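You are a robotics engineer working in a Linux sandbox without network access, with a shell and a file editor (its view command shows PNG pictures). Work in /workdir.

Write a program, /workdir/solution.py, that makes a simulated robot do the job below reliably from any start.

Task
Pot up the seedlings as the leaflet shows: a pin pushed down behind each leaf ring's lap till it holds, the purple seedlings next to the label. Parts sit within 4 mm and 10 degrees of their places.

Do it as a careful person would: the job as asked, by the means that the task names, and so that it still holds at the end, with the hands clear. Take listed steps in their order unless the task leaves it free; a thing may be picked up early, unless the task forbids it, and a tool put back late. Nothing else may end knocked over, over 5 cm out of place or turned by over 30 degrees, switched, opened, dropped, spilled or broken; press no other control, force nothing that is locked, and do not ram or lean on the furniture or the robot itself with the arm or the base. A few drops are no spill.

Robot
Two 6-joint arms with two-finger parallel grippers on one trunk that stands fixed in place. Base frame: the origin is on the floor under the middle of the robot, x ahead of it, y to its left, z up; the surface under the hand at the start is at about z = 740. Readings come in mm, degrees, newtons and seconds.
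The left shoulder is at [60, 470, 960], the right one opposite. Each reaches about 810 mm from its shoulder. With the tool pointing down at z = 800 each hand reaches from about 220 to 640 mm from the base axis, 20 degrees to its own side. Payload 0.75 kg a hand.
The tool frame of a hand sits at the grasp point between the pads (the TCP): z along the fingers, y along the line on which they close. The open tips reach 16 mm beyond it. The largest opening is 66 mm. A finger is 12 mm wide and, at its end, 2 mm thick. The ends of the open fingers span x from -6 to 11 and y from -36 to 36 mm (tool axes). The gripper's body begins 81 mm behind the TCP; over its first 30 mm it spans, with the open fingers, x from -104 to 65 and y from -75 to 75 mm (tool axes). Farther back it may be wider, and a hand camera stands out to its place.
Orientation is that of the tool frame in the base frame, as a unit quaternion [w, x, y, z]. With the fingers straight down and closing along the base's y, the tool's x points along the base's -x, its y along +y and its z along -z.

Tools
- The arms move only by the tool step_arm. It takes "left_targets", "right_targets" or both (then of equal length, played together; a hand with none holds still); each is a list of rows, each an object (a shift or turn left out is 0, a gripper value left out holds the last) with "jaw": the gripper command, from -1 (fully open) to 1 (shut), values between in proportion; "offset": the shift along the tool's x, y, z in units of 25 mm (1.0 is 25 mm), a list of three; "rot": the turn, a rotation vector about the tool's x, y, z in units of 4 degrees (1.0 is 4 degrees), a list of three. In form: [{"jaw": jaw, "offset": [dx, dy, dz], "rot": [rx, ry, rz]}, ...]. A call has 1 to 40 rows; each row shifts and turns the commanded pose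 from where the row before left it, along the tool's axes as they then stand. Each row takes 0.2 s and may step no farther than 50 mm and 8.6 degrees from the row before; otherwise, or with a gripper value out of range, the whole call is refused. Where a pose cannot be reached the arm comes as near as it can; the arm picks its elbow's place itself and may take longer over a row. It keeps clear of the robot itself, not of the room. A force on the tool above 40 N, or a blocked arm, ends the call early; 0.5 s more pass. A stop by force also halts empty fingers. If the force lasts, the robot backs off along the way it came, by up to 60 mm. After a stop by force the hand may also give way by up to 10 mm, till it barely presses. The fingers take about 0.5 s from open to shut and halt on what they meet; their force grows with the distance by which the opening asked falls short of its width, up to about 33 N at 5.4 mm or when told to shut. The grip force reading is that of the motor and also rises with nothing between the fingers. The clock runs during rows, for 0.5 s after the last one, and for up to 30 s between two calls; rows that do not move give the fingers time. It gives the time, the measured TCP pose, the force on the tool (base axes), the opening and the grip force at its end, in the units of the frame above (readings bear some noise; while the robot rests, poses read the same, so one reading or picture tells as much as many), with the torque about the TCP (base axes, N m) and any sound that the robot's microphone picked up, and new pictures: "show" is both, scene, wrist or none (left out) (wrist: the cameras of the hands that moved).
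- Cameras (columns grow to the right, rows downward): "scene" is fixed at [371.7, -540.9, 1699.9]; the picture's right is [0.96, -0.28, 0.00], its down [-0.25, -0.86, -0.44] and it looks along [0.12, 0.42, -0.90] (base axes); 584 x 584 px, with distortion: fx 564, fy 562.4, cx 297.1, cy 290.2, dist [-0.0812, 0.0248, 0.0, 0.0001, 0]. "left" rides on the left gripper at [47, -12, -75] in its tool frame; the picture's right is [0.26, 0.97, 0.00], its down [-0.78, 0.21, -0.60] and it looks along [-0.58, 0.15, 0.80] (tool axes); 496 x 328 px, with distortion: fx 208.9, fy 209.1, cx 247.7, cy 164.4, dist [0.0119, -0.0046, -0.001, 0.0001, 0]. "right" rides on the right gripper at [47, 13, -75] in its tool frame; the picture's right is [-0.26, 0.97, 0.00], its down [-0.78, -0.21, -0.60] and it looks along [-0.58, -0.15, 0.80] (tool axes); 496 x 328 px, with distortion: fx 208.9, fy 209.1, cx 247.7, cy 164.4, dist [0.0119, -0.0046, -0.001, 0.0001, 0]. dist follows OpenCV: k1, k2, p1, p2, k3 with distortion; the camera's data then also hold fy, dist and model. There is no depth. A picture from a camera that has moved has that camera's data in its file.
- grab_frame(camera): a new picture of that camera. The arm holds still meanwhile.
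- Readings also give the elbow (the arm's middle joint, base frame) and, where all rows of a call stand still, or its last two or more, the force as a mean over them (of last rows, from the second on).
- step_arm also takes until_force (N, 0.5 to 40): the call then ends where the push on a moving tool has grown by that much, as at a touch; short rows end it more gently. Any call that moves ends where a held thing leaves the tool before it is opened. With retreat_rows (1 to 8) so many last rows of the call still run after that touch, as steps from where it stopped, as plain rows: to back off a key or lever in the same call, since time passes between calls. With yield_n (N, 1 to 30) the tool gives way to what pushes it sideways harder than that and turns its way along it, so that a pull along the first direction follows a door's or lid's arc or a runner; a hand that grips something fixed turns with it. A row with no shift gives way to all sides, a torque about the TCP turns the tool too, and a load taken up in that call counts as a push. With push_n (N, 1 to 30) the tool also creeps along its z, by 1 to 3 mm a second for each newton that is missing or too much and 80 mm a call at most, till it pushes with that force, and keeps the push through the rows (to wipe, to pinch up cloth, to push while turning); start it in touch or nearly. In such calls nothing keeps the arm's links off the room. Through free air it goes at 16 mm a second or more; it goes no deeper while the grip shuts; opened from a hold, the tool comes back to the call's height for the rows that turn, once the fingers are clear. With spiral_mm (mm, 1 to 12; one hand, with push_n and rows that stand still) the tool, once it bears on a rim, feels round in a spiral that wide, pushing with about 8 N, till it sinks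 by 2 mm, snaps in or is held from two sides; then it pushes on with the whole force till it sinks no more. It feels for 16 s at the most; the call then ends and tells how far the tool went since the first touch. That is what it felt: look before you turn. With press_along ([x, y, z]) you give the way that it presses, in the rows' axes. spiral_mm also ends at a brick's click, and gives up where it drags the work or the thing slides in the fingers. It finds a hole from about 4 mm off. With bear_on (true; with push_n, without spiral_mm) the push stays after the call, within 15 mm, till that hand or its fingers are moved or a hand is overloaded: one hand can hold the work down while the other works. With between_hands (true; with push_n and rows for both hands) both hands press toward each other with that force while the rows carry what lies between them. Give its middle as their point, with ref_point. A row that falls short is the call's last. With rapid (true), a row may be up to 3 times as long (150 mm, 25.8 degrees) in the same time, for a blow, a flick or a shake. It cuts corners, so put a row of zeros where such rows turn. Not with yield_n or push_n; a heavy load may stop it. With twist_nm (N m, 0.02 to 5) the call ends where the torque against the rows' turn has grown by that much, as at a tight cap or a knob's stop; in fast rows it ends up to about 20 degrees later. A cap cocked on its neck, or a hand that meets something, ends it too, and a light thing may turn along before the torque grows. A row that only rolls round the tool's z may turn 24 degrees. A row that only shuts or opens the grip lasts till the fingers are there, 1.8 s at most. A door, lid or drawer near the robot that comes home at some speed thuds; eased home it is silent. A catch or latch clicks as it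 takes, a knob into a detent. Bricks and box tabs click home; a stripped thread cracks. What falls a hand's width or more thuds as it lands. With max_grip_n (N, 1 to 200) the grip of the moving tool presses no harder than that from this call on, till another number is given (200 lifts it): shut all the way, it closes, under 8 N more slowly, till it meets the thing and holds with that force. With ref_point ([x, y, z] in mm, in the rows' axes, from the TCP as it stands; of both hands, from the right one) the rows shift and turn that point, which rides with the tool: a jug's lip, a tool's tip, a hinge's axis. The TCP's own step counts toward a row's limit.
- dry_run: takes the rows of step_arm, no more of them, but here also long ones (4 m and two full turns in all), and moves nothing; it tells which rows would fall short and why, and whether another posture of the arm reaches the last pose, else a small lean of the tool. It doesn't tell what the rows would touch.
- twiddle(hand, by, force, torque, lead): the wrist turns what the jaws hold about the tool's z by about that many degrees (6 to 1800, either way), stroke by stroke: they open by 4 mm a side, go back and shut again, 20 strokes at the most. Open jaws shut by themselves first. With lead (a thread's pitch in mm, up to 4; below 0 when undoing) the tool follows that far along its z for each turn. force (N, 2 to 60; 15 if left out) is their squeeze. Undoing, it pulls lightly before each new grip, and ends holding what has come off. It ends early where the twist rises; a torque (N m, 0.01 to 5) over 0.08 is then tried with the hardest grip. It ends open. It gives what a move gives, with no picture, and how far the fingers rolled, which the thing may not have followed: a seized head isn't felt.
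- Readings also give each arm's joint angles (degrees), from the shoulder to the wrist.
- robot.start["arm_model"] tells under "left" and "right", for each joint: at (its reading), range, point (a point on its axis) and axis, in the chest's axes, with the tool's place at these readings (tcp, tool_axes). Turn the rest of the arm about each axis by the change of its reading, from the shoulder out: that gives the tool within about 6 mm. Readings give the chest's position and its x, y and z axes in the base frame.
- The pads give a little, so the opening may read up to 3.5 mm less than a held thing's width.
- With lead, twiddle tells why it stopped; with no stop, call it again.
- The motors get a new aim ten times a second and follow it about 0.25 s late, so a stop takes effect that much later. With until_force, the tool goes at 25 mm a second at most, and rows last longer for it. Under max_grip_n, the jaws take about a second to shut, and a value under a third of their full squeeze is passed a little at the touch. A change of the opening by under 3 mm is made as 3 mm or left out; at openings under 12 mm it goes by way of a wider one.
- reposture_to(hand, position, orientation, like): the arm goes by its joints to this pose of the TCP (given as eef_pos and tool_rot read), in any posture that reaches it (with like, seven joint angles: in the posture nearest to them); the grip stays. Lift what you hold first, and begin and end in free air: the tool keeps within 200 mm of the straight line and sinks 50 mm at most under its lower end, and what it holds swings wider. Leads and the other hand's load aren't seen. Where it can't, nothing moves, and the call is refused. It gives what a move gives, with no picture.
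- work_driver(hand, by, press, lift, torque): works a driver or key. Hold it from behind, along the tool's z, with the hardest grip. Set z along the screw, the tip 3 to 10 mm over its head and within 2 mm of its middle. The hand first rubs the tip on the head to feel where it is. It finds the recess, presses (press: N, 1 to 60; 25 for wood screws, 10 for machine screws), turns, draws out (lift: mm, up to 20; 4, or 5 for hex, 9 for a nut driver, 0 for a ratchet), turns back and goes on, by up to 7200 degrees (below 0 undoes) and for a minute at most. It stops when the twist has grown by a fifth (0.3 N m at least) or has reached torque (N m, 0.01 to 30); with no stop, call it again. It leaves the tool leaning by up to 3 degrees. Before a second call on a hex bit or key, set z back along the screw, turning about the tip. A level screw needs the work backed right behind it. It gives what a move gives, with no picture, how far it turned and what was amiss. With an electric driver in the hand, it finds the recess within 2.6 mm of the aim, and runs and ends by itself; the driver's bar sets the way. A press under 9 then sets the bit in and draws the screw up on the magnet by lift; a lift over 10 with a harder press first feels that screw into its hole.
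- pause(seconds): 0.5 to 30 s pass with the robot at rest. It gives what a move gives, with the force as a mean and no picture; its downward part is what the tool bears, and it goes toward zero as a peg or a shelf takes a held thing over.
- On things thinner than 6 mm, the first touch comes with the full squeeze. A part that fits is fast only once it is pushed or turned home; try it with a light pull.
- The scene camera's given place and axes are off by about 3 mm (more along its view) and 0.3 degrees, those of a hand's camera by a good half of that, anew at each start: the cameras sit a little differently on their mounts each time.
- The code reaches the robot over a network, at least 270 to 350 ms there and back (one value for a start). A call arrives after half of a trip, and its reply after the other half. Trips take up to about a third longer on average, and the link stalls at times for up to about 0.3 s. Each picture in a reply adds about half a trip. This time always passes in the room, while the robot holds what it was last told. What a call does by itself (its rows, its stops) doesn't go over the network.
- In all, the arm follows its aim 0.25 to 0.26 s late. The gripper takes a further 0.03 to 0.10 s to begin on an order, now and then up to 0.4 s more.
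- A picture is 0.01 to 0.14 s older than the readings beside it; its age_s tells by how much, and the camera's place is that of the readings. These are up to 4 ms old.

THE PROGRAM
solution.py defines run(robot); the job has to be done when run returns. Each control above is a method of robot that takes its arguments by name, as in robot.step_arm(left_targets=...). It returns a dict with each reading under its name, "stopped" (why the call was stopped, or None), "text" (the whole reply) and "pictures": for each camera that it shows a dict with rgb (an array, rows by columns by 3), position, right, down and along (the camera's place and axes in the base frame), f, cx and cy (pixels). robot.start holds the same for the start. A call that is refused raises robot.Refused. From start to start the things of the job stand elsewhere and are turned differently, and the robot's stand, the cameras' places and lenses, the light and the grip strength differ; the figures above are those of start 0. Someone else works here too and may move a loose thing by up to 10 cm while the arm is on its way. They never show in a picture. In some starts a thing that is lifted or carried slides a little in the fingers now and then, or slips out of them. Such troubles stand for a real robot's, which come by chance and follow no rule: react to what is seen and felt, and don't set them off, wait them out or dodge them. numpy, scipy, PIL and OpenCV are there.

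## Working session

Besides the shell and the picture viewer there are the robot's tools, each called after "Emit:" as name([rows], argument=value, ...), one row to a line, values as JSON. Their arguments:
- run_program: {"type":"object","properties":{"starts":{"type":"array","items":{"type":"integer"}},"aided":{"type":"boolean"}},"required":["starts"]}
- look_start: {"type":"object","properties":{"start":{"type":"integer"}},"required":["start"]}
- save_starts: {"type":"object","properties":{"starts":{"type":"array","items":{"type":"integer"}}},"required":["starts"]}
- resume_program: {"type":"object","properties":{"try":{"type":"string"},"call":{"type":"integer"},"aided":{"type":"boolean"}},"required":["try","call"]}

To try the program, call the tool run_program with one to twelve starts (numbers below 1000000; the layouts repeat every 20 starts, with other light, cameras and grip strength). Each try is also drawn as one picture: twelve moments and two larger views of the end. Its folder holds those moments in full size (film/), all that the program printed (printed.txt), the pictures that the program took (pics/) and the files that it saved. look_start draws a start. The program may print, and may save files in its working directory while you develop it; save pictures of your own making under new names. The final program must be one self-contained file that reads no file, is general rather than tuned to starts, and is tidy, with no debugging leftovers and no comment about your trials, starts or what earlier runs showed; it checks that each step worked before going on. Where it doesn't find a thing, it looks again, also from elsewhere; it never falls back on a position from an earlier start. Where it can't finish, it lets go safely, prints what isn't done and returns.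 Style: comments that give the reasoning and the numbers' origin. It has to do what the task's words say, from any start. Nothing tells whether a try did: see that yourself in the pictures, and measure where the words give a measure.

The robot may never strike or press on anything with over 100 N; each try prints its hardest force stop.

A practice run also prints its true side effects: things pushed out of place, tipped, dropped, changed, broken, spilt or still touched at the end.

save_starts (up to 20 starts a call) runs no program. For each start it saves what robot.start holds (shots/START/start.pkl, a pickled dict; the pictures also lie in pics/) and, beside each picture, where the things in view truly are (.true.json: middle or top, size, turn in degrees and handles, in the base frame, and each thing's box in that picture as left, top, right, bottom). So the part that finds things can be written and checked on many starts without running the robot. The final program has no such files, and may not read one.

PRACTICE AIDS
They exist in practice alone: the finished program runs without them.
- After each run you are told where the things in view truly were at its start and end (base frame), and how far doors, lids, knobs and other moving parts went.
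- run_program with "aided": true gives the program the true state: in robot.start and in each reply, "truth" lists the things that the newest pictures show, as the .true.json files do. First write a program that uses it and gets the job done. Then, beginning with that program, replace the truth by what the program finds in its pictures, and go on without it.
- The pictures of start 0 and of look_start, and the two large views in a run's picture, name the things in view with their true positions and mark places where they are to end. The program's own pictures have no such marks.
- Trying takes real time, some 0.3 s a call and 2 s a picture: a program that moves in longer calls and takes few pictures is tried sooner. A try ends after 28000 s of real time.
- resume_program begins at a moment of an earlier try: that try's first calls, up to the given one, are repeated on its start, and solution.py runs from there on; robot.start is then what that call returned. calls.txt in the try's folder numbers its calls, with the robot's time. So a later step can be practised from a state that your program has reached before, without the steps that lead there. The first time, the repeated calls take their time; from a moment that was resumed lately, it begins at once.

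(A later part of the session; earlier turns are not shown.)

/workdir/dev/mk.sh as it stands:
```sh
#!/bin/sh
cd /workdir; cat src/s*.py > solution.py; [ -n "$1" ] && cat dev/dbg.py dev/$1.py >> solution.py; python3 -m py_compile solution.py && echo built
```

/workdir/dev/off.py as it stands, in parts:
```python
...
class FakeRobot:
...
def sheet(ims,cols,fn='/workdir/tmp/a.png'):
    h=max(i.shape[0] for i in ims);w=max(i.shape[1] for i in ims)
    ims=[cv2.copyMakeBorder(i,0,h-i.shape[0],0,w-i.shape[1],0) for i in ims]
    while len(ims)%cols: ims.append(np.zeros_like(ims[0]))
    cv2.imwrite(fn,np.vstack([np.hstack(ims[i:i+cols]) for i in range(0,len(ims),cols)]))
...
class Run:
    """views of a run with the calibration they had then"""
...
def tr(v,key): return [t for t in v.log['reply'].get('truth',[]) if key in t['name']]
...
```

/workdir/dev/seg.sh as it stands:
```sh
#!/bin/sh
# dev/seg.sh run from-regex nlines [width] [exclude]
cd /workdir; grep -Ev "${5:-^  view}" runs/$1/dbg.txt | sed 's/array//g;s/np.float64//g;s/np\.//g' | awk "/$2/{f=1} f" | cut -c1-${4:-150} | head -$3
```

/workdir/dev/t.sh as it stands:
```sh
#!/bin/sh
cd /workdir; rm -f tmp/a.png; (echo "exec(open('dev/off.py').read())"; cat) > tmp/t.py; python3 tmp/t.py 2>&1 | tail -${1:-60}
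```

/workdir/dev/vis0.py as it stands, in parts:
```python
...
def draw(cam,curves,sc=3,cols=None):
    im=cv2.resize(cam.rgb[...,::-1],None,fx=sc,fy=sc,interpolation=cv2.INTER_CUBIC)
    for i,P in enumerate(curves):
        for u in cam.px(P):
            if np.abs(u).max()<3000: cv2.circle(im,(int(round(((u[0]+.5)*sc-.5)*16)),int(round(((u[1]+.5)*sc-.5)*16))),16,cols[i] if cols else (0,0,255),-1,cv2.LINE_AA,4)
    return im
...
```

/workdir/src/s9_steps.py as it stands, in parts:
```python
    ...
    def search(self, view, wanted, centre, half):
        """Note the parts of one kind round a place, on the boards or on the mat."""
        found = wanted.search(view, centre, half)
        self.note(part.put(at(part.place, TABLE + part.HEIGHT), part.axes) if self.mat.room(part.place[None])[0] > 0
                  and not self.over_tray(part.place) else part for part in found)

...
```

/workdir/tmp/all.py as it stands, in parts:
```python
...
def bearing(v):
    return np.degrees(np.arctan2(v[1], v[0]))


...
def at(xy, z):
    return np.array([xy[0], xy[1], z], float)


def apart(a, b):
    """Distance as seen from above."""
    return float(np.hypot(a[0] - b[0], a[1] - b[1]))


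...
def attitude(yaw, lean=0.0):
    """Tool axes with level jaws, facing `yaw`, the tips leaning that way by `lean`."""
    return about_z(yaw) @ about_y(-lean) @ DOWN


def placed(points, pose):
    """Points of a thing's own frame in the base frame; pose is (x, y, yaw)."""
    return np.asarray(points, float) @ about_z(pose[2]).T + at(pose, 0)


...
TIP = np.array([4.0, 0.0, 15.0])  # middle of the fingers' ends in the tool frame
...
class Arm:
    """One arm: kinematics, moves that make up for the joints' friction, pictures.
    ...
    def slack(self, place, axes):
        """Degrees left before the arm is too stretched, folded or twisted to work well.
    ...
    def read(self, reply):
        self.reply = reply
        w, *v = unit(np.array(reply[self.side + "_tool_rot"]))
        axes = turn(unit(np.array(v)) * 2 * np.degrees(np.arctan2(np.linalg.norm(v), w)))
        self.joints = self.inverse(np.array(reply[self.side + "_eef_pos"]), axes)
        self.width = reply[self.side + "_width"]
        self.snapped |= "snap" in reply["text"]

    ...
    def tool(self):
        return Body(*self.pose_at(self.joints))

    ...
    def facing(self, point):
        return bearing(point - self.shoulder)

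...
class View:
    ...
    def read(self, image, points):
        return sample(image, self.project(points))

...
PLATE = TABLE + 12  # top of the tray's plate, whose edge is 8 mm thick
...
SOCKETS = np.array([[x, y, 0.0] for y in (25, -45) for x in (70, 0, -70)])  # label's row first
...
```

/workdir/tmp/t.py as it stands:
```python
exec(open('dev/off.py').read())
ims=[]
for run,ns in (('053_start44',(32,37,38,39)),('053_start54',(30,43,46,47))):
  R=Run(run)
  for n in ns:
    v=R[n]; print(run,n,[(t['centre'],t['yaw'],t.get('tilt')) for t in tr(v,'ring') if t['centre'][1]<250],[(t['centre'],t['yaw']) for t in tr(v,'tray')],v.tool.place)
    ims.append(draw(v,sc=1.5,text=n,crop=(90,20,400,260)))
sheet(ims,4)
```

View /workdir/tmp/a.png

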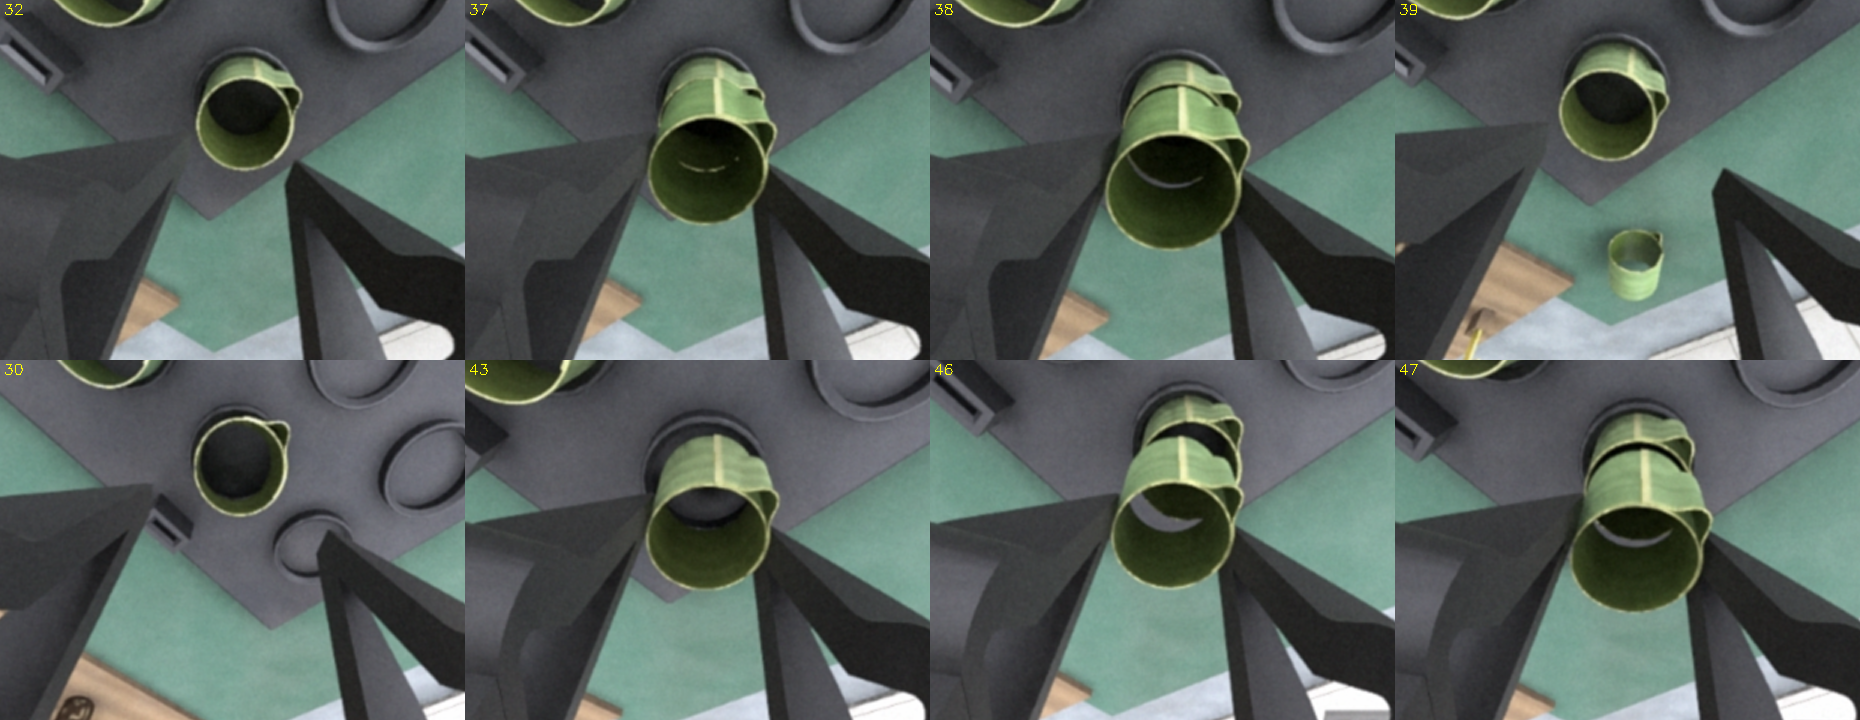

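```bash
cd /workdir && dev/seg.sh 053_start54 'view 29 ' 7 165 'zzz'; dev/seg.sh 053_start54 'view 43 ' 7 165 'zzz'; grep -E "^t=(21[5-9]|22[0-9]|23[01]|32[0-9]|33[0-2]) " runs/053_start54/moves.txt | cut -c1-170; cat runs/04[56]_start*/dbg.txt runs/053*/dbg.txt | awk '/^## /{r=($2=="ring")} r&&/^ trim/{a=b;b=$0} r&&/let_go\/seat_ring/{print b}' | sed 's/[][]/ /g' | awk '{printf "%s/%.1f/%s ",$8,sqrt($6*$6+$7*$7),$9}'
```

```text
  view 29 _follow/carry/hover t=217
carry (([3.5, 0.1, 0.3]), ([-0.1, -0.2, -0.2]), 'sh 0.93', 'w', 35.0)
track_tray (0.6, ([ 430.8,  108.6, -179.5]))
 trim [-0.37  0.07 -3.35] -> [-0.24  0.41  0.23] 1.6s
 trim [-0.24  0.41 -6.77] -> [0.37 0.43 0.6 ] 5.3s
  view 30 _follow/let_go/seat_ring t=231
  view 31 _follow/look_at/check t=235
  view 43 _follow/carry/hover t=322
carry (([ 4.6,  0.1, -1.6]), ([0.6, 0.3, 0.2]), 'sh 0.95', 'w', 35.0)
track_tray (1.5, ([ 429.2,  108.9, -179.2]))
 trim [ 0.9  -1.12  2.94] -> [-0.34 -0.6   1.82] 4.8s
 trim [-0.34 -0.6  -5.18] -> [0.51 0.03 0.41] 1.7s
 STOP left stopped in row 3 (left hand): the force on the tool passed its limit at 42 N (the readings [503.61  79.71 798.17] 39.1 0.5
FAILED ring 2 the left arm stopped: stopped in row 3 (left hand): the force on the tool passed its limit at 42 N (the readings are from after the stop); the commande
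t=215 l want [-42.35  21.71 -35.75  -0.18  14.28  93.98] short [ 0.06 -0.2  -0.28  0.01  0.23  0.13] mid [ 0.03 -1.24 -0.8   0.01  0.12  0.01]
t=217 l want [-0.02  1.39  1.14  0.85 -3.09  0.15] short [-0.08  0.16 -0.43 -0.02  0.65  0.06] mid [ 0.03 -1.17 -0.99  0.    0.4   0.03]
t=219 l want [-0.02  0.61 -0.24 -0.09 -0.17  0.16] short [-0.02  0.22  0.27 -0.01 -0.51  0.03] mid [ 0.03 -1.1  -0.9  -0.    0.24  0.04]
t=221 l want [ 0.    0.36  0.   -0.06 -0.22  0.  ] short [ 0.   -0.19  0.32  0.02 -0.2   0.07] mid [ 0.03 -1.15 -0.82  0.01  0.18  0.04]
t=223 l want [ 0.01  0.52  0.39  0.   -0.91  0.  ] short [-0.    0.22  0.08  0.   -0.3  -0.11] mid [ 0.03 -1.09 -0.8   0.01  0.11  0.04]
t=224 l want [ 0.    0.26  0.   -0.01 -0.21  0.  ] short [ 0.04  0.07  0.43  0.04 -0.56  0.12] mid [ 0.03 -1.08 -0.7   0.01 -0.02  0.04]
t=226 l want [ 0.    0.3   0.    0.13 -0.1   0.  ] short [ 0.01 -0.21  0.29  0.13 -0.24  0.01] mid [ 0.03 -1.12 -0.64  0.05 -0.07  0.04]
t=231 l want [ 0.   -4.12 -2.28 -0.02  6.4   0.05] short [ 0.02 -0.08 -0.04 -0.24  0.05  0.12] mid [ 0.03 -1.14 -0.65 -0.02 -0.06  0.04]
t=320 l want [-24.29  17.27 -28.87  -7.94   7.36  90.37] short [ 0.03  0.12  0.17 -0.11 -0.25  0.37] mid [ 0.01 -1.01 -0.48 -0.06 -0.23  0.13]
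t=322 l want [-0.02  1.82  1.25  0.26 -2.96  0.77] short [-0.02 -0.36 -0.12  0.04  0.28 -0.28] mid [ 0.01 -1.17 -0.53 -0.04 -0.11  0.  ]
t=324 l want [-0.02 -0.49  1.19 -0.25 -1.31 -0.29] short [-0.   -0.23 -0.12 -0.06  0.01 -0.2 ] mid [ 0.01 -1.25 -0.57 -0.06 -0.1  -0.06]
t=326 l want [ 0.   -0.29  0.   -0.07 -0.11  0.  ] short [-0.01  0.49 -0.51  0.12  0.38  0.02] mid [ 0.01 -1.11 -0.71 -0.03  0.   -0.06]
t=328 l want [ 0.    0.24  0.    0.08 -0.11  0.  ] short [ 0.02  0.23 -0.72  0.02  0.37  0.03] mid [ 0.01 -1.06 -0.89 -0.03  0.09 -0.06]
t=329 l want [ 0.    0.    0.    0.07 -0.44  0.  ] short [-0.01 -0.03 -0.05 -0.16  0.06  0.01] mid [ 0.01 -1.06 -0.89 -0.06  0.1  -0.06]
t=331 l want [ 0.    0.52  0.   -0.18 -0.48  0.  ] short [-0.02 -0.2   0.32  0.15 -0.37 -0.09] mid [ 0.01 -1.11 -0.8  -0.03  0.03 -0.06]
-0.54/0.5/5.6s -0.94/1.1/7.4s -0.37/0.1/2.3s 0.43/0.8/2.1s -1.55/1.0/2.3s -1.46/0.3/5.8s 1./0.5/3.7s 0.59/1.2/2.1s 0.44/0.9/2.1s -0.51/0.8/2.0s -0.1/0.5/2.2s 1.58/0.9/1.6s 0.07/0.7/2.3s 1.16/0.8/5.5s -0.61/0.7/2.3s 0.73/0.7/2.2s -0.29/1.0/2.3s -0.8/0.9/3.8s -0.13/0.9/2.1s 1.92/0.9/3.5s 1.82/0.2/2.1s 0.5/0.6/2.1s 1.03/1.1/2.1s -1.8/0.4/2.1s -1.83/0.4/3.7s 0.81/0.7/3.9s -1.82/0.6/5.0s -0.09/0.3/2.2s -0.72/1.0/2.1s -0.92/0.3/2.1s 0.79/0.2/2.0s -0.24/0.8/5.9s 0.5/0.8/4.0s 0.96/0.5/2.1s -0.71/0.5/1.6s 1.59/0.7/2.0s -0.72/0.8/2.4s -0.67/0.5/2.0s -0.54/0.4/1.6s -0.74/0.9/2.0s 0.57/0.4/3.6s -0.08/0.3/2.1s -0.4/0.5/2.3s -1.78/0.8/3.7s 0.58/1.2/2.3s 0.44/0.4/2.1s 1.04/0.6/2.1s -0.99/0.3/2.3s -1.03/0.7/0.0s -0.6/0.5/2.3s -0.39/0.4/2.1s -0.3/1.1/2.3s -0.22/1.1/2.1s -0.18/0.4/2.1s 0.92/0.7/3.3s -0.06/0.4/1.7s 0.64/0.5/2.0s 0.95/1.1/2.3s -1.01/0.6/2.2s -0.8/1.1/2.3s -1.19/1.0/2.0s 1.82/0.5/3.8s 0.88/0.9/5.6s -1.43/0.8/4.0s -0.78/0.9/1.7s 0.08/0.8/3.6s -1.93/0.2/3.4s -0.9/1.0/2.1s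 0.35/0.5/2.1s -0.91/0.9/2.0s -1.77/1.2/2.0s -0.38/0.8/3.2s -0.82/0.7/3.9s -1.29/0.9/5.2s -0.29/0.4/8.7s -1.53/0.6/3.2s -0.65/0.7/2.2s -1.03/0.5/1.6s -0.64/0.7/2.1s -1.43/0.9/2.1s -1.08/0.3/2.3s -0.31/0.3/2.3s -0.75/0.2/2.1s -0.59/0.8/2.1s 0.48/0.6/3.6s -0.63/0.8/2.1s -1.33/0.9/5.6s 1.39/0.5/3.8s 0.15/0.6/2.1s -0.53/0.8/2.0s -0.64/0.2/2.3s -1.42/0.4/2.0s -0.96/0.1/1.6s -0.07/0.4/3.7s 0.06/0.4/2.2s -1.4/0.3/2.1s -1.72/1.1/2.2s 1.28/1.0/2.1s 1.49/0.9/3.3s -1.53/0.8/2.3s 0.31/1.2/2.0s -0.16/0.9/2.0s -0.18/1.1/10.5s 0.23/1.0/5.0s -1.74/0.2/5.1s -1.54/0.8/1.6s -0.11/1.0/3.4s -0.53/0.5/2.0s -1.38/1.1/6.6s 1.37/0.5/2.3s 0.16/0.1/3.9s 0.28/0.6/3.7s 1.18/0.2/5.2s -1.62/0.6/4.1s -1.4/0.8/5.9s 0.48/0.8/3.8s 1.51/0.2/3.7s -1.62/1.0/1.6s 1.58/0.8/3.6s -0.33/1.1/2.3s 0.77/0.7/5.5s -0.21/0.6/3.7s -0.85/1.0/2.1s -0.39/0.3/3.9s 2.3/2.6/3.9s 0.42/0.6/4.0s -1.39/0.9/7.8s -1.37/1.1/7.0s 0.23/0.3/3.8s -0.42/1.0/2.0s 0.39/0.5/2.2s -0.47/0.4/3.7s -1.67/0.3/1.6s -0.33/0.2/2.2s -0.55/0.2/1.6s 0.76/0.3/3.3s -0.56/1.1/2.5s -0.28/0.6/2.0s -1.06/0.9/2.1s -1.85/0.6/3.3s -1.62/0.7/2.0s -1.35/0.9/2.1s -1.79/0.7/2.0s 0.01/0.6/2.0s -1.57/0.6/2.0s -1.54/0.9/2.3s -1.51/1.1/4.9s 0.6/0.6/5.3s 1.2/0.2/0.0s 1.83/2.9/0.0s -1.05/0.3/2.1s -1.32/0.7/3.9s 0.47/0.8/2.0s -0.44/0.6/2.2s -1.07/0.8/1.6s -1./0.1/5.4s 0.09/0.6/3.7s -0.62/1.0/2.2s -0.78/1.0/2.2s -0.43/1.0/2.1s 1.68/0.6/2.0s 1.31/0.7/3.9s -1.87/0.4/5.3s 1.75/1.1/4.0s -0.57/0.7/3.9s -0.88/0.8/2.1s -0.07/0.7/3.8s -1.4/0.4/2.1s 0.18/0.7/2.0s -0.07/0.8/5.4s 1.02/1.2/5.4s -0.19/0.7/3.7s 0.07/1.1/5.3s -0.7/0.5/2.0s 
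```

```bash
cd /workdir && grep -E " (22[0-9]|23[01]|329|33[0-3])\.[0-9] s" runs/053_start54/calls.txt; cat > dev/e22.py <<'E'
def run(robot):
    r=robot.start
    def show(r,tag):
        print(tag,'w',r['left_width'],'g',r['left_grip_force'],'F',r['left_force'],r['left_eef_pos'],[(t['centre'],t['yaw'],t['tilt']) for t in r.get('truth',[]) if ('ring' in t['name'] and apart(t['centre'],r['left_eef_pos'])<40) or 'tray' in t['name']],r.get('stopped'))
    for w in (34.8,38.5,38.5,58):
        r=robot.step_arm(left_targets=[{'jaw':1-2*w/66}]*3,show='wrist',**({'max_grip_n':4 if w<50 else 200} if w>35 else {}));show(r,w)
E
dev/mk.sh e22
```

```text
64 220.6 s step_arm
65 222.7 s step_arm
66 224.3 s step_arm
67 225.9 s step_arm
68 227.3 s step_arm
69 228.9 s step_arm
70 231.3 s step_arm
109 329.1 s step_arm
110 330.8 s step_arm
111 332.5 s step_arm
built
```

Emit:
resume_program(try="053_start54", call=67, aided=true)

```text
start 54: the program ran to its end; ended at 233 s after 4 calls; force stops 0; side effects: none; picture: runs/054_start54/film.png
truly, at the start (base frame, mm): black potting tray middle [512.0, 27.0, 757.0], turned -100.0 degrees; rolled leaf ring middle [399.0, 456.0, 765.0], turned -88.0 degrees; green plug seedling middle [378.0, -175.0, 789.0], turned 160.0 degrees; rolled leaf ring middle [382.0, 382.0, 765.0], turned -143.0 degrees; green plug seedling middle [510.0, -245.0, 789.0], turned -90.0 degrees; rolled leaf ring middle [480.0, 435.0, 765.0], turned -43.0 degrees; green plug seedling middle [395.0, -325.0, 789.0], turned -90.0 degrees; rolled leaf ring middle [462.0, 362.0, 765.0], turned -98.0 degrees; purple plug seedling middle [510.0, -177.0, 789.0], turned -150.0 degrees; rolled leaf ring middle [561.0, 420.0, 765.0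], turned -123.0 degrees; purple plug seedling middle [394.0, -263.0, 789.0], turned 152.0 degrees; rolled leaf ring middle [543.0, 342.0, 765.0], turned -68.0 degrees; purple plug seedling middle [510.0, -325.0, 789.0], turned -90.0 degrees; yellow row label middle [601.0, -225.0, 789.0], turned -90.0 degrees; palm rib pin middle [367.0, 304.0, 768.0], turned 167.0 degrees; palm rib pin middle [410.0, 295.0, 768.0], turned 167.0 degrees
truly, at the end (base frame, mm): black potting tray middle [430.0, 110.0, 757.0], turned -179.0 degrees; rolled leaf ring middle [399.0, 456.0, 765.0], turned -88.0 degrees; green plug seedling middle [378.0, -175.0, 789.0], turned 160.0 degrees; rolled leaf ring middle [382.0, 382.0, 765.0], turned -143.0 degrees; green plug seedling middle [510.0, -245.0, 789.0], turned -90.0 degrees; rolled leaf ring middle [431.0, 87.0, 771.0], turned 177.0 degrees; green plug seedling middle [395.0, -325.0, 789.0], turned -90.0 degrees; rolled leaf ring middle [361.0, 86.0, 771.0], turned -179.0 degrees; purple plug seedling middle [510.0, -177.0, 789.0], turned -150.0 degrees; rolled leaf ring middle [561.0, 420.0, 765.0], turned -123.0 degrees; purple plug seedling middle [394.0, -263.0, 789.0], turned 152.0 degrees; purple plug seedling middle [510.0, -325.0, 789.0], turned -90.0 degrees; yellow row label middle [601.0, -225.0, 789.0], turned -90.0 degrees; parts board middle [500.0, 361.0, 786.0], turned -103.0 degrees; parts board middle [480.0, -245.0, 754.0], turned -90.0 degrees; leaflet middle [840.0, 26.0, 873.0], turned -88.0 degrees
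34.8 w 35.0 g 1.0 F [-2.4, 1.1, -1.0] [432.5, 80.2, 792.8] [([430.0, 110.0, 757.0], -179.0, 0), ([431.0, 88.0, 775.0], -178.0, 11)] None
38.5 w 38.9 g 0.1 F [0.4, -0.8, -0.6] [432.6, 80.2, 792.8] [([430.0, 110.0, 757.0], -179.0, 0), ([429.0, 88.0, 774.0], -179.0, 12)] None
38.5 w 38.9 g 0.0 F [-0.4, 0.0, -0.6] [432.6, 80.2, 792.8] [([430.0, 110.0, 757.0], -179.0, 0), ([431.0, 87.0, 771.0], 177.0, 0)] None
58 w 58.0 g 0.1 F [-0.4, -0.4, -0.4] [432.6, 80.2, 792.8] [([430.0, 110.0, 757.0], -179.0, 0), ([431.0, 87.0, 771.0], 177.0, 0)] None
```

Emit:
resume_program(try="053_start54", call=110, aided=true)

```text
start 54: the program ran to its end; ended at 337 s after 4 calls; force stops 0; side effects: none; picture: runs/055_start54/film.png
truly, at the start (base frame, mm): black potting tray middle [512.0, 27.0, 757.0], turned -100.0 degrees; rolled leaf ring middle [399.0, 456.0, 765.0], turned -88.0 degrees; green plug seedling middle [378.0, -175.0, 789.0], turned 160.0 degrees; rolled leaf ring middle [382.0, 382.0, 765.0], turned -143.0 degrees; green plug seedling middle [510.0, -245.0, 789.0], turned -90.0 degrees; rolled leaf ring middle [480.0, 435.0, 765.0], turned -43.0 degrees; green plug seedling middle [395.0, -325.0, 789.0], turned -90.0 degrees; rolled leaf ring middle [462.0, 362.0, 765.0], turned -98.0 degrees; purple plug seedling middle [510.0, -177.0, 789.0], turned -150.0 degrees; rolled leaf ring middle [561.0, 420.0, 765.0], turned -123.0 degrees; purple plug seedling middle [394.0, -263.0, 789.0], turned 152.0 degrees; rolled leaf ring middle [543.0, 342.0, 765.0], turned -68.0 degrees; purple plug seedling middle [510.0, -325.0, 789.0], turned -90.0 degrees; yellow row label middle [601.0, -225.0, 789.0], turned -90.0 degrees; palm rib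 pin middle [367.0, 304.0, 768.0], turned 167.0 degrees; palm rib pin middle [410.0, 295.0, 768.0], turned 167.0 degrees
truly, at the end (base frame, mm): black potting tray middle [430.0, 110.0, 757.0], turned -179.0 degrees; rolled leaf ring middle [399.0, 456.0, 765.0], turned -88.0 degrees; green plug seedling middle [378.0, -175.0, 789.0], turned 160.0 degrees; rolled leaf ring middle [382.0, 382.0, 765.0], turned -143.0 degrees; green plug seedling middle [510.0, -245.0, 789.0], turned -90.0 degrees; rolled leaf ring middle [431.0, 87.0, 771.0], turned 180.0 degrees; green plug seedling middle [395.0, -325.0, 789.0], turned -90.0 degrees; rolled leaf ring middle [361.0, 86.0, 771.0], turned -179.0 degrees; purple plug seedling middle [510.0, -177.0, 789.0], turned -150.0 degrees; purple plug seedling middle [394.0, -263.0, 789.0], turned 152.0 degrees; rolled leaf ring middle [501.0, 87.0, 771.0], turned 180.0 degrees; purple plug seedling middle [510.0, -325.0, 789.0], turned -90.0 degrees; yellow row label middle [601.0, -225.0, 789.0], turned -90.0 degrees; parts board middle [500.0, 361.0, 786.0], turned -103.0 degrees; parts board middle [480.0, -245.0, 754.0], turned -90.0 degrees; leaflet middle [840.0, 26.0, 873.0], turned -88.0 degrees
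34.8 w 35.0 g 1.3 F [-6.1, 4.5, -1.2] [501.6, 81.2, 791.7] [([430.0, 110.0, 757.0], -179.0, 0), ([499.0, 89.0, 774.0], -179.0, 9)] None
38.5 w 38.9 g 0.1 F [-5.3, 4.2, -0.5] [501.2, 81.3, 791.6] [([430.0, 110.0, 757.0], -179.0, 0), ([501.0, 87.0, 771.0], 180.0, 0)] None
38.5 w 38.9 g 0.0 F [-6.0, 5.0, -0.5] [501.2, 81.3, 791.6] [([430.0, 110.0, 757.0], -179.0, 0), ([501.0, 87.0, 771.0], 180.0, 0)] None
58 w 58.0 g 0.1 F [2.4, -1.6, -0.7] [502.6, 80.8, 792.0] [([430.0, 110.0, 757.0], -179.0, 0), ([501.0, 87.0, 771.0], 180.0, 0)] None
```

```bash
cd /workdir && dev/t.sh 10 <<'E'
ims=[]
for d in ('054','055'):
    fs=sorted(glob.glob(f'/workdir/runs/{d}_*/pics/*left.png'))[-4:]
    for f in fs: ims.append(cv2.resize(cv2.imread(f)[30:200,170:330],None,fx=3,fy=3,interpolation=cv2.INTER_CUBIC))
sheet(ims,4)
E
```

```text
(no output)
```

View /workdir/tmp/a.png

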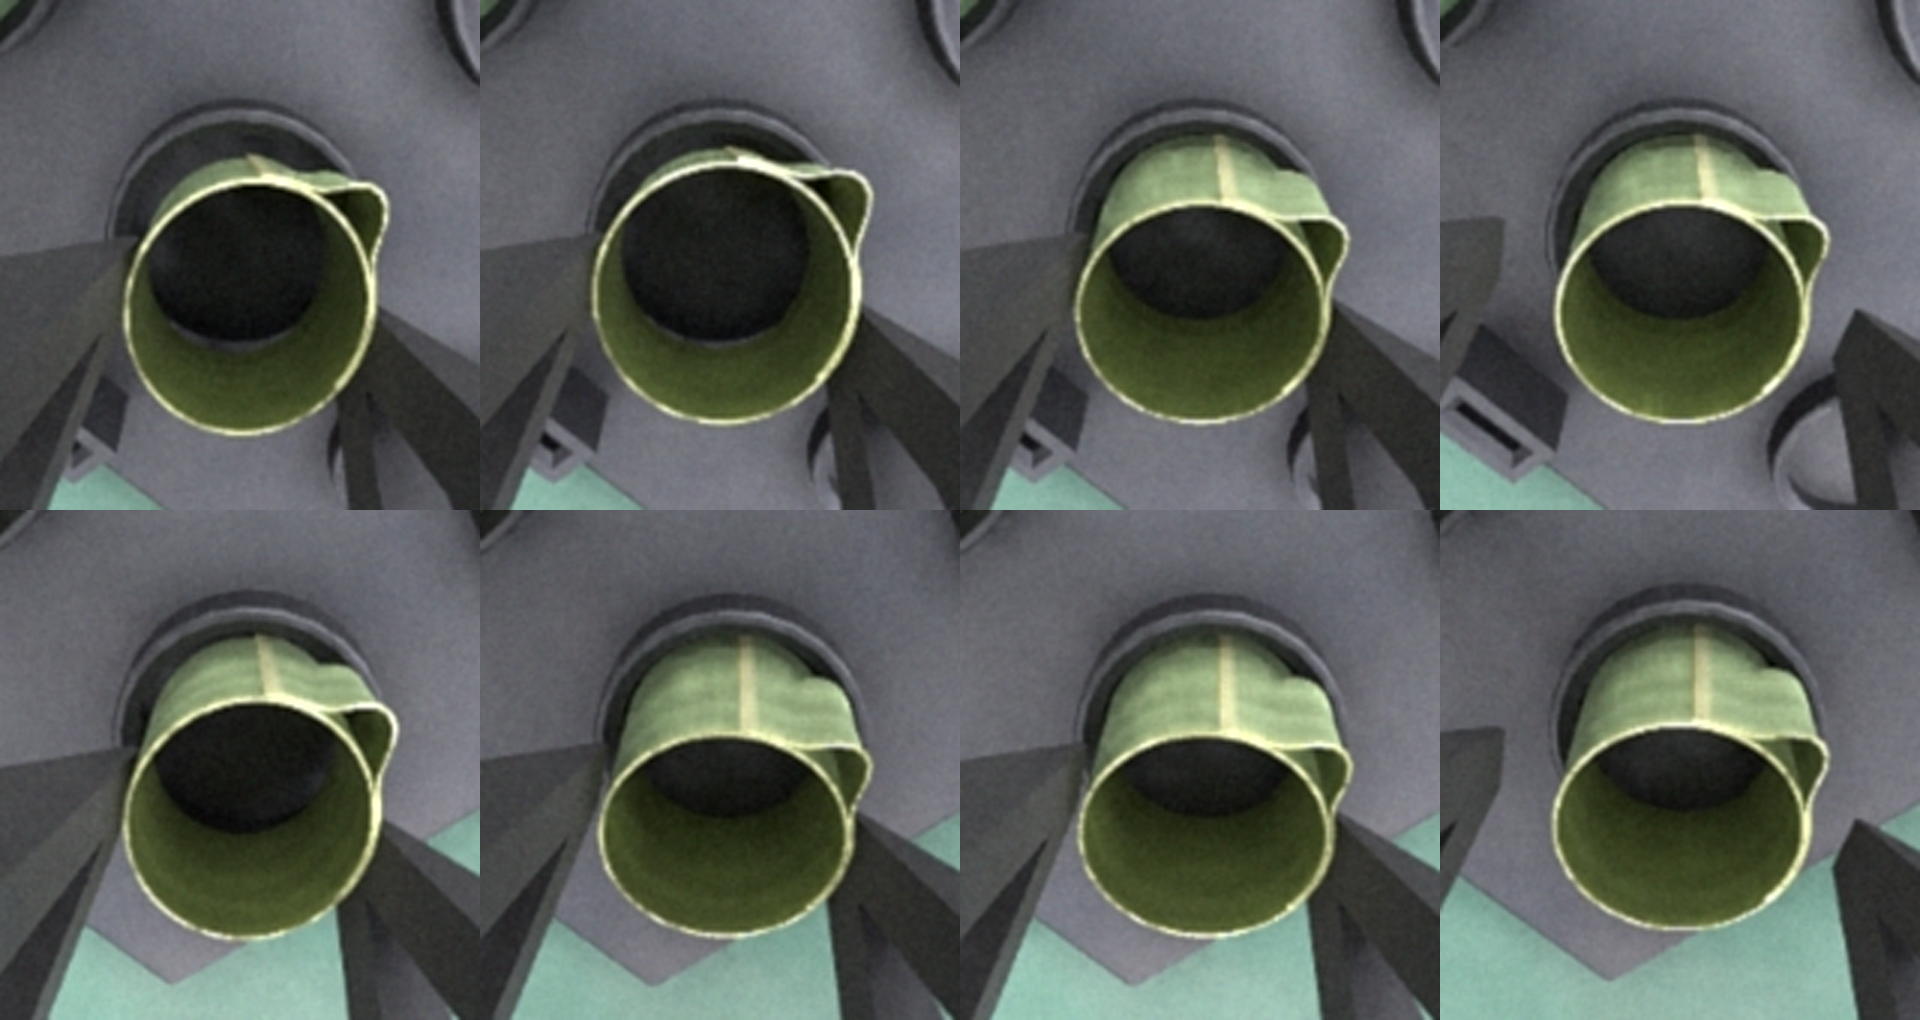

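```bash
cd /workdir && grep -v "^  view" runs/053_start48/dbg.txt | sed -n 1,6p | cut -c1-120; grep -B7 -A6 "out of reach" runs/053_start50/dbg.txt | sed 's/array//g' | cut -c1-170; dev/seg.sh 053_start66 '^## label' 16 130 zzz; grep -n "def attitude" -A6 src/s1_base.py; grep -n "class Mat" -A32 src/s4_tray.py
```

```text
## tray 0 t=4
track_tray (93.2, array([602.7, -58.6, -99.5]))
track_tray (None, array([602.7, -58.6, -99.5]))
FAILED tray 0 the tray is out of reach
## tray 0 t=104
track_tray (None, array([603.9, -58.1, -99.3]))
take ('seedling', 'at', (([ 413.7, -388.9,  787.3]), -83.5, 0.0), 'true', ([415.0, -385.0, 789.0], -84.0, 1), 'lean 0', 'w', 26.3)
  view 93 _follow/carry/relay t=841
carry (([ 4.1, -0.4,  6. ]), ([-0.1, -0.7,  0.3]), 'sh 0.69', 'w', 26.3)
 trim [1.16 1.59 1.13] -> [1.16 1.59 1.13] 0.0s
  view 94 _follow/let_go/relay/seat_seedling t=851
  view 95 _follow/take/seat_seedling t=867
  view 96 _follow/take/seat_seedling t=877
take TROUBLE the left arm stopped: out of reach
FAILED seedling 0 the left arm stopped: out of reach
## seedling 0 t=882
  view 97 _follow/take/seat_seedling t=896
  view 98 _follow/take/seat_seedling t=907
 trim [-0.68 -1.18 -0.6 ] -> [-0.4  -0.41 -1.58] 5.1s
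take ('seedling', 'at', (([225. , -79.8, 781.8]), -178.8, 0.0), 'true', ([223.0, -83.0, 781.0], -179.0, 1), 'lean 0', 'w', 26.3)
  view 99 _follow/carry/hover t=925
## label 0 t=1342
  view 146 _follow/look_at/see_tray/seat_label t=1356
track_tray (14.7, ([ 474.8,  128.9, -176.1]))
  view 147 _follow/look_at/find t=1360
find ('label', None, (([ 651.4, -182.3,  829.4]), 92.0, 0.3), 1)
  view 148 _follow/take/seat_label t=1364
 trim [1.05 1.14 1.37] -> [-0.29 -0.38 -0.03] 1.7s
take ('label', 'at', (([ 651.9, -180.9,  829. ]), -87.7, 0.0), 'true', ([657.0, -189.0, 789.0], -88.0, 2), 'lean 42', 'w', 55.6)
  view 149 _follow/carry/hover t=1381
carry (([-7.6, -0.4, -0.6]), ([ 0.3,  0.4, -0.8]), 'sh 0.99', 'w', 55.6)
track_tray (2.8, ([ 473.2,  128.2, -176.5]))
  view 150 _follow/carry/hover t=1384
carry (([-7.4,  0.1, -1.1]), ([-0.2,  0.5,  1.5]), 'sh 1.00', 'w', 55.6)
track_tray (None, ([ 473.2,  128.2, -176.5]))
  view 151 _follow/look_at/see_tray/hover t=1389
track_tray (None, ([ 473.2,  128.2, -176.5]))
88:def attitude(yaw, lean=0.0):
89-    """Tool axes with level jaws, facing `yaw`, the tips leaning that way by `lean`."""
90-    return about_z(yaw) @ about_y(-lean) @ DOWN
91-
92-
93-def placed(points, pose):
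94-    """Points of a thing's own frame in the base frame; pose is (x, y, yaw)."""
131:class Mat:
132-    """Map of the mat as far as the boards leave it free. The tray is kept on it, and so on the table."""
133-
134-    CELL = 3.0
135-
136-    def __init__(self, views, tray):
137-        mat = wood = looks = 0
138-        for view in views:
139-            green, seen, self.grid = view.plan(view.greenness - view.grey(view.greenness), tray, TABLE, 330, self.CELL)
140-            warm = view.plan(view.warmth - view.grey(view.warmth), tray, TABLE, 330, self.CELL)[0]
141-            mat = mat + (seen & (green > 12) & (warm < 0))  # leaves are a warmer green
142-            wood, looks = wood + (seen & (green < -5) & (warm > 15)), looks + seen
143-        mat, wood = (cv2.morphologyEx((votes > 0.45 * looks).astype(np.uint8), cv2.MORPH_OPEN, np.ones((size, size)))
144-                     for votes, size in ((mat, 3), (wood, 7)))
145-        # Only the green patches that reach up to the tray are mat; it goes on under the tray.
146-        labels = cv2.connectedComponents(mat)[1]
147-        beside = (np.abs((self.grid - at(tray, TABLE)) @ about_z(tray[2]))[..., :2] < TRAY_HALF + 25).all(-1)
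148-        cells = cv2.findNonZero(np.isin(labels, labels[beside & (mat > 0)]).astype(np.uint8))
149-        if cells is None or len(cells) * self.CELL ** 2 < 30000:
150-            raise Trouble("the mat under the tray is not seen")
151-        free = cv2.fillConvexPoly(np.zeros_like(mat), cv2.convexHull(cells), 1) * (1 - wood)
152-        self.room_map = cv2.distanceTransform(free, cv2.DIST_L2, 5) * self.CELL
153-        self.middle = self.places(30).mean(0)
154-
155-    def room(self, points):
156-        """How far points are from the mat's edge or a board."""
157-        return sample(self.room_map, (np.asarray(points)[..., :2] - self.grid[0, 0, :2])[..., ::-1] / self.CELL)
158-
159-    def places(self, least):
160-        return self.grid[self.room_map >= least]
161-
162-
```

```bash
cd /workdir && dev/seg.sh 053_start66 'view 151' 22 130 zzz; grep -E "^t=(86|87|88|89|90|91)[0-9] " runs/053_start50/moves.txt | cut -c1-120; sed -n '/^    def take(/,/^$/p' src/s8_job.py | tail -14; head -12 src/s9_steps.py; dev/t.sh 20 <<'E'
ims=[]
R=Run('053_start50')
for n in (95,96,97,98): v=R[n];print(n,v.joints,v.tool.place,[(t['centre'],t['yaw']) for t in tr(v,'purple') if t['centre'][1]>-150])
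ims=[draw(R[96],sc=1,text=96)]
R=Run('053_start66');ims+=[draw(R[n],sc=1,text=n) for n in (151,152)]
R=Run('053_start48');ims+=[draw(R[n],sc=1,text=n) for n in (18,19,20)]
sheet(ims,3)
E
```

```text
  view 151 _follow/look_at/see_tray/hover t=1389
track_tray (None, ([ 473.2,  128.2, -176.5]))
  view 152 _follow/look_at/find_tray/see_tray t=1392
  view 153 _follow/look_at/find_tray/see_tray t=1397
  view 154 _follow/look_at/find_tray/see_tray t=1403
  view 155 _follow/look_at/find_tray/see_tray t=1407
  view 156 _follow/look_at/find_tray/see_tray t=1411
  view 157 _follow/look_at/find_tray/see_tray t=1416
FAILED label 0 the tray is not seen
## label 0 t=1416
  view 158 _follow/carry/hover t=1422
carry (([-7.4,  0. , -0.9]), ([ 0.3,  0.4, -0.9]), 'sh 0.97', 'w', 55.6)
track_tray (2.4, ([ 475.1,  128.7, -176.7]))
  view 159 _follow/carry/hover t=1424
carry (([-7.4,  0.1, -1. ]), ([-0.1,  0.2,  0.6]), 'sh 0.99', 'w', 55.6)
track_tray (3.9, ([ 474.5,  131.7, -176.3]))
  view 160 _follow/carry/hover t=1427
carry (([-7.5,  0.1, -0.9]), ([-0.1,  0.2,  0. ]), 'sh 1.00', 'w', 55.6)
track_tray (3.4, ([ 475.7,  129.8, -176.8]))
  view 161 _follow/carry/hover t=1429
carry (([-7.4,  0.1, -1. ]), ([ 0.1, -0.1,  0.4]), 'sh 1.00', 'w', 55.6)
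track_tray (3.2, ([ 474. ,  131.3, -176.4]))
t=860 r want [ -65.66  -38.15   23.6    -0.97   14.42 -154.3 ] short [-0.12  0.4  -0.24  0.25 -0.14 -0.26] mid [-0.12 -0
t=867 l want [-72.63  67.6  -75.99  -1.15   5.09  17.14] short [ 0.23 -0.04 -0.45 -0.1   0.48 -0.09] mid [ 0.18 -0.87 -0
t=877 l want [   0.54    0.88   -2.28    1.12    5.21 -180.58] short [-0.13 -0.41  0.37 -0.08  0.04  0.24] mid [ 0.06 -1
t=880 l want [-0.21  0.81  1.85 -0.08 -2.66  0.04] short [-0.06  0.07 -0.12  0.04 -0.66  0.04] mid [ 0.04 -1.13 -0.55 -0
t=884 l want [ 0.   -4.43 -6.22  0.01 10.65 -0.04] short [ 0.2   0.38 -1.06 -0.08  1.1   0.  ] mid [ 0.21 -0.81 -1.38 -0
t=896 l want [ -0.12  -0.21   4.83  -1.17  -8.48 180.79] short [-0.02 -0.35  0.12  0.16  0.22  0.12] mid [-0.02 -1.37 -0
t=907 l want [   0.3     0.49   -1.53    1.38    4.84 -180.55] short [ 0.01  0.38  0.18 -0.34 -0.55  0.1 ] mid [-0.04 -1
t=909 l want [-0.07  1.5   1.77 -0.34 -3.26 -0.02] short [ 0.02 -0.11 -0.23  0.23  0.34 -0.08] mid [-0.03 -1.15 -0.48 -0
t=911 l want [ 0.02  2.94  2.05  0.23 -4.99 -0.08] short [-0.11  0.15 -0.18  0.01 -0.13 -0.19] mid [-0.03 -1.1  -0.54 -0
t=913 l want [ 0.    0.    0.   -0.29 -0.25  0.  ] short [-0.02  0.1  -0.01  0.    0.41 -0.12] mid [-0.03 -1.1  -0.54 -0
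t=914 l want [ 0.    0.    0.   -0.05  0.48  0.  ] short [ 0.   -0.01 -0.   -0.05  0.5  -0.  ] mid [-0.03 -1.1  -0.54 -0
t=916 l want [ 0.    0.    0.   -0.05  0.48  0.  ] short [-0.12  0.04 -0.07  0.2  -0.02 -0.  ] mid [-0.03 -1.1  -0.54 -0
    # -- finding, taking and carrying parts --

    def note(self, parts):
        """Remember parts that a picture shows outside their seats."""
        for part in parts:
            if all(apart(part.place, self.on_tray(other).place) > 25 for other in self.seated.values() if other.is_like(part)):
                self.forget(part.place)
                self.loose.append(part)

    def forget(self, place):
        self.loose = [part for part in self.loose if apart(part.place, place) > 20]

95 [-71.99  62.75  36.75  -6.19  77.79  22.02] [219.88 -88.47 848.29] [([222.0, -83.0, 781.0], -179.0)]
96 [ -71.33   64.04   34.1    -4.99   82.96 -158.8 ] [227.34 -76.51 848.68] [([222.0, -83.0, 781.0], -179.0)]
97 [-71.74  63.07  36.17  -6.44  78.06  21.8 ] [221.78 -88.89 848.12] [([222.0, -83.0, 781.0], -179.0)]
98 [ -71.45   63.18   34.47   -4.73   83.44 -158.84] [226.49 -75.06 855.36] [([222.0, -83.0, 781.0], -179.0)]
```

View /workdir/tmp/a.png

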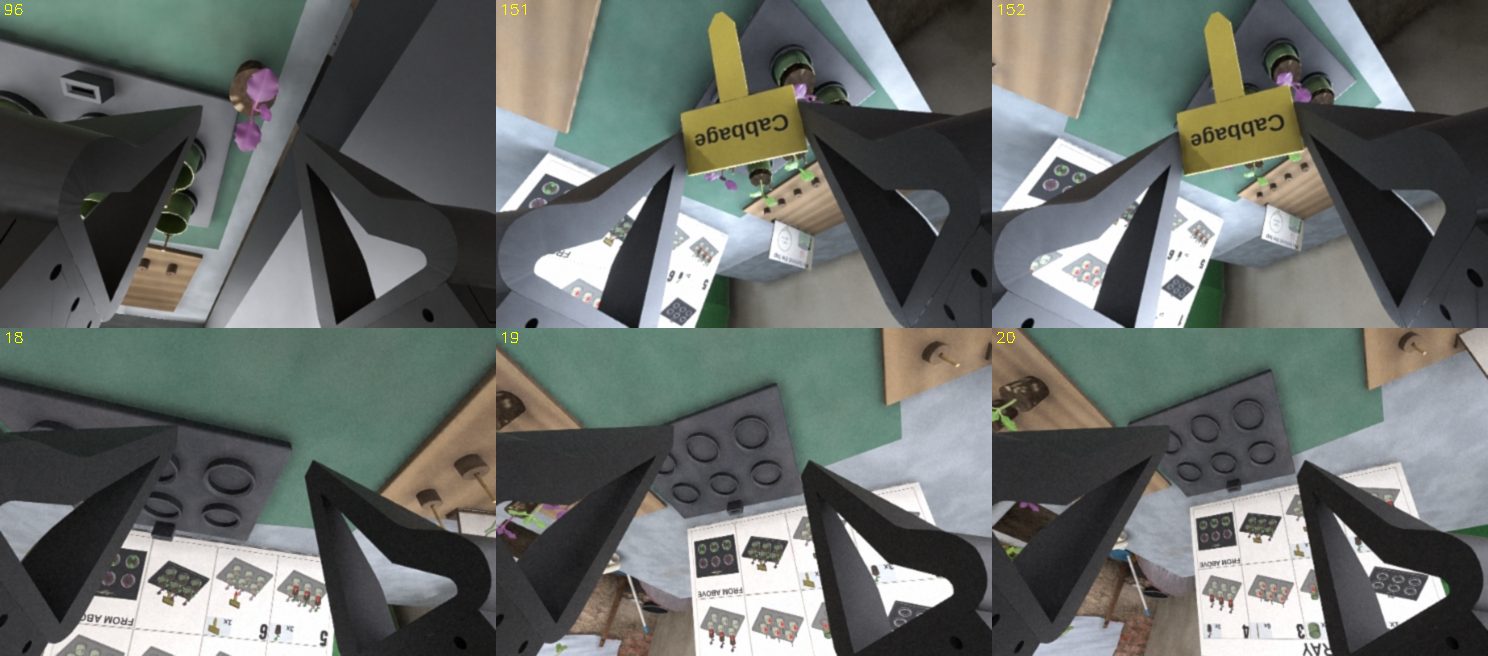

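```bash
cd /workdir && sed -n '/^    def take(/,$p' src/s9_steps.py | sed -n 14,26p; dev/t.sh 30 <<'E'
rob=FakeRobot(0);L=Arm(rob,'left');Rr=Arm(rob,'right')
pairs=[((SOCKETS[a] + SOCKETS[b]) / 2, bearing(SOCKETS[a] - SOCKETS[b]) + side) for a, b in ((1, 4), (4, 5), (1, 2), (3, 4), (0, 1), (2, 5),(0,3)) for side in (90, -90)]
def least(arm,pose,handles):
    for lean in range(0,60,4):
        for p,f in handles:
            ax=attitude(pose[2]+f,lean)
            if arm.slack(at(placed(p,pose),PLATE+5)-ax@TIP,ax)>1: return lean
    return 99
for pose in ((604,-60,-99),(636,40,-103),(630,-11,-101),(590,-70,-97),(560,-70,-76),(620,-50,-110),(620,130,-80),(330,-30,-91),(310,20,-91),(500,-80,-97)):
    pose=np.array(pose,float)
    single=lambda arm:[(s,arm.facing(placed(s,pose))-pose[2]) for s in SOCKETS]
    print(pose,'pair L',least(L,pose,pairs),'R',least(Rr,pose,pairs),'single L',least(L,pose,single(L)),'R',least(Rr,pose,single(Rr)))
import re
for d in sorted(glob.glob('/workdir/runs/0[45][356]_start*/dbg.txt')):
    t=open(d).read();m=re.search(r'track_tray \(([\d.]+|None)',t);p=re.search(r'relay_place \(array\((\[.*?\])',t)
    print(d[-10:-8],m and m.group(1),p and round(eval(p.group(1))[0]),end=' | ')
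E
```

```text
            shift, twist, _ = seen.off(part)
            part = seen.upright(0 if seen.sure else 60)  # a lap that isn't seen may be behind a finger
            if seen.sure and shift < 5 and twist < 8:
                break
        else:
            raise Trouble(f"the {part.NAME} is not seen clearly")
        place, axes = part.hand_pose(held)
        arm.move(place + (part.LOOK - 20) * UP, axes)
        arm.bring(held.place, part.place, axes, 1.2)
        arm.jaws(*part.GRIP, rows=7)
        if arm.width < SHUT:
            self.let_go(arm, part)
            raise Trouble(f"the fingers have missed the {part.NAME}")
[604. -60. -99.] pair L 99 R 24 single L 32 R 8
[ 636.   40. -103.] pair L 28 R 99 single L 24 R 32
[ 630.  -11. -101.] pair L 40 R 99 single L 32 R 24
[590. -70. -97.] pair L 99 R 16 single L 32 R 4
[560. -70. -76.] pair L 36 R 4 single L 24 R 0
[ 620.  -50. -110.] pair L 48 R 24 single L 36 R 12
[620. 130. -80.] pair L 12 R 99 single L 4 R 99
[330. -30. -91.] pair L 0 R 0 single L 0 R 0
[310.  20. -91.] pair L 0 R 0 single L 0 R 0
[500. -80. -97.] pair L 32 R 0 single L 16 R 0
27 None None | 28 0.9 322 | 29 0.5 273 | 30 0.5 223 | 31 0.4 267 | 32 1.2 317 | 34 1.2 316 | 35 1.0 267 | 37 0.8 270 | 38 1.0 267 | 39 1.1 267 | 40 0.5 314 | 43 0.6 266 | 46 1.6 363 | 49 0.5 270 | 51 0.3 264 | 52 1.0 320 | 53 2.0 315 | 56 1.1 369 | 41 1.5 268 | 42 0.8 268 | 44 0.7 None | 45 0.1 322 | 47 0.8 318 | 48 93.2 None | 50 1.1 223 | 54 0.6 None | 55 1.2 270 | 57 0.4 267 | 58 1.2 267 | 66 1.7 363 | 54 None None | 
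```

```bash
cd /workdir && grep -E " 88[0-4]\.[0-9] s" runs/053_start50/calls.txt; cat > dev/e23.py <<'E'
def run(robot):
    print([l[:500] for l in robot.start['text'].split('\n') if 'reach' in l])
E
dev/mk.sh e23; grep -n "class View" -A28 src/s3_view.py
```

```text
357 881.6 s step_arm
358 884.5 s step_arm
built
20:class View:
21-    """A hand camera's picture, with the pose of the hand that took it."""
22-
23-    def __init__(self, arm):
24-        picture = arm.reply["pictures"][arm.side]
25-        self.arm, self.joints, self.width = arm, arm.joints, arm.width
26-        self.rgb = cv2.GaussianBlur(np.asarray(picture["rgb"], np.float32), (0, 0), 0.6)
27-        self.focal = np.array([picture["f"], picture["fy"]])
28-        self.centre = np.array([picture["cx"], picture["cy"]])
29-        self.distortion = np.array(picture["dist"], float)
30-        self.correct()
31-        # Measures in per cent of the brightness, so that exposure does not matter. Colour is
32-        # divided by the neighbourhood's brightness: a pixel's own would shift the edges.
33-        red, green, blue = np.moveaxis(self.rgb, 2, 0)
34-        grey = self.rgb.mean(2)
35-        self.around = around = (cv2.GaussianBlur(grey, (0, 0), 6) + 25) / 100
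36-        self.light = grey / around
37-        self.greenness = cv2.GaussianBlur(green - red, (0, 0), 0.7) / around
38-        self.warmth = cv2.GaussianBlur(red - blue, (0, 0), 0.5) / around
39-        self.whole = np.zeros(self.light.shape, np.float32)
40-        self.whole[3:-3, 3:-3] = 1
41-        self.free = self.whole.copy()
42-        for sign in (-1, 1):
43-            finger = (np.r_[FINGER, FINGER_ROOT] - [0, (OPEN - self.width) / 2, 0]) * [1, sign, 1]
44-            self.hide(self.tool.point(finger), 4)
45-        self.fingers = self.free == 0
46-
47-    def correct(self):
48-        """Place the camera by what is now known of the arm."""
```

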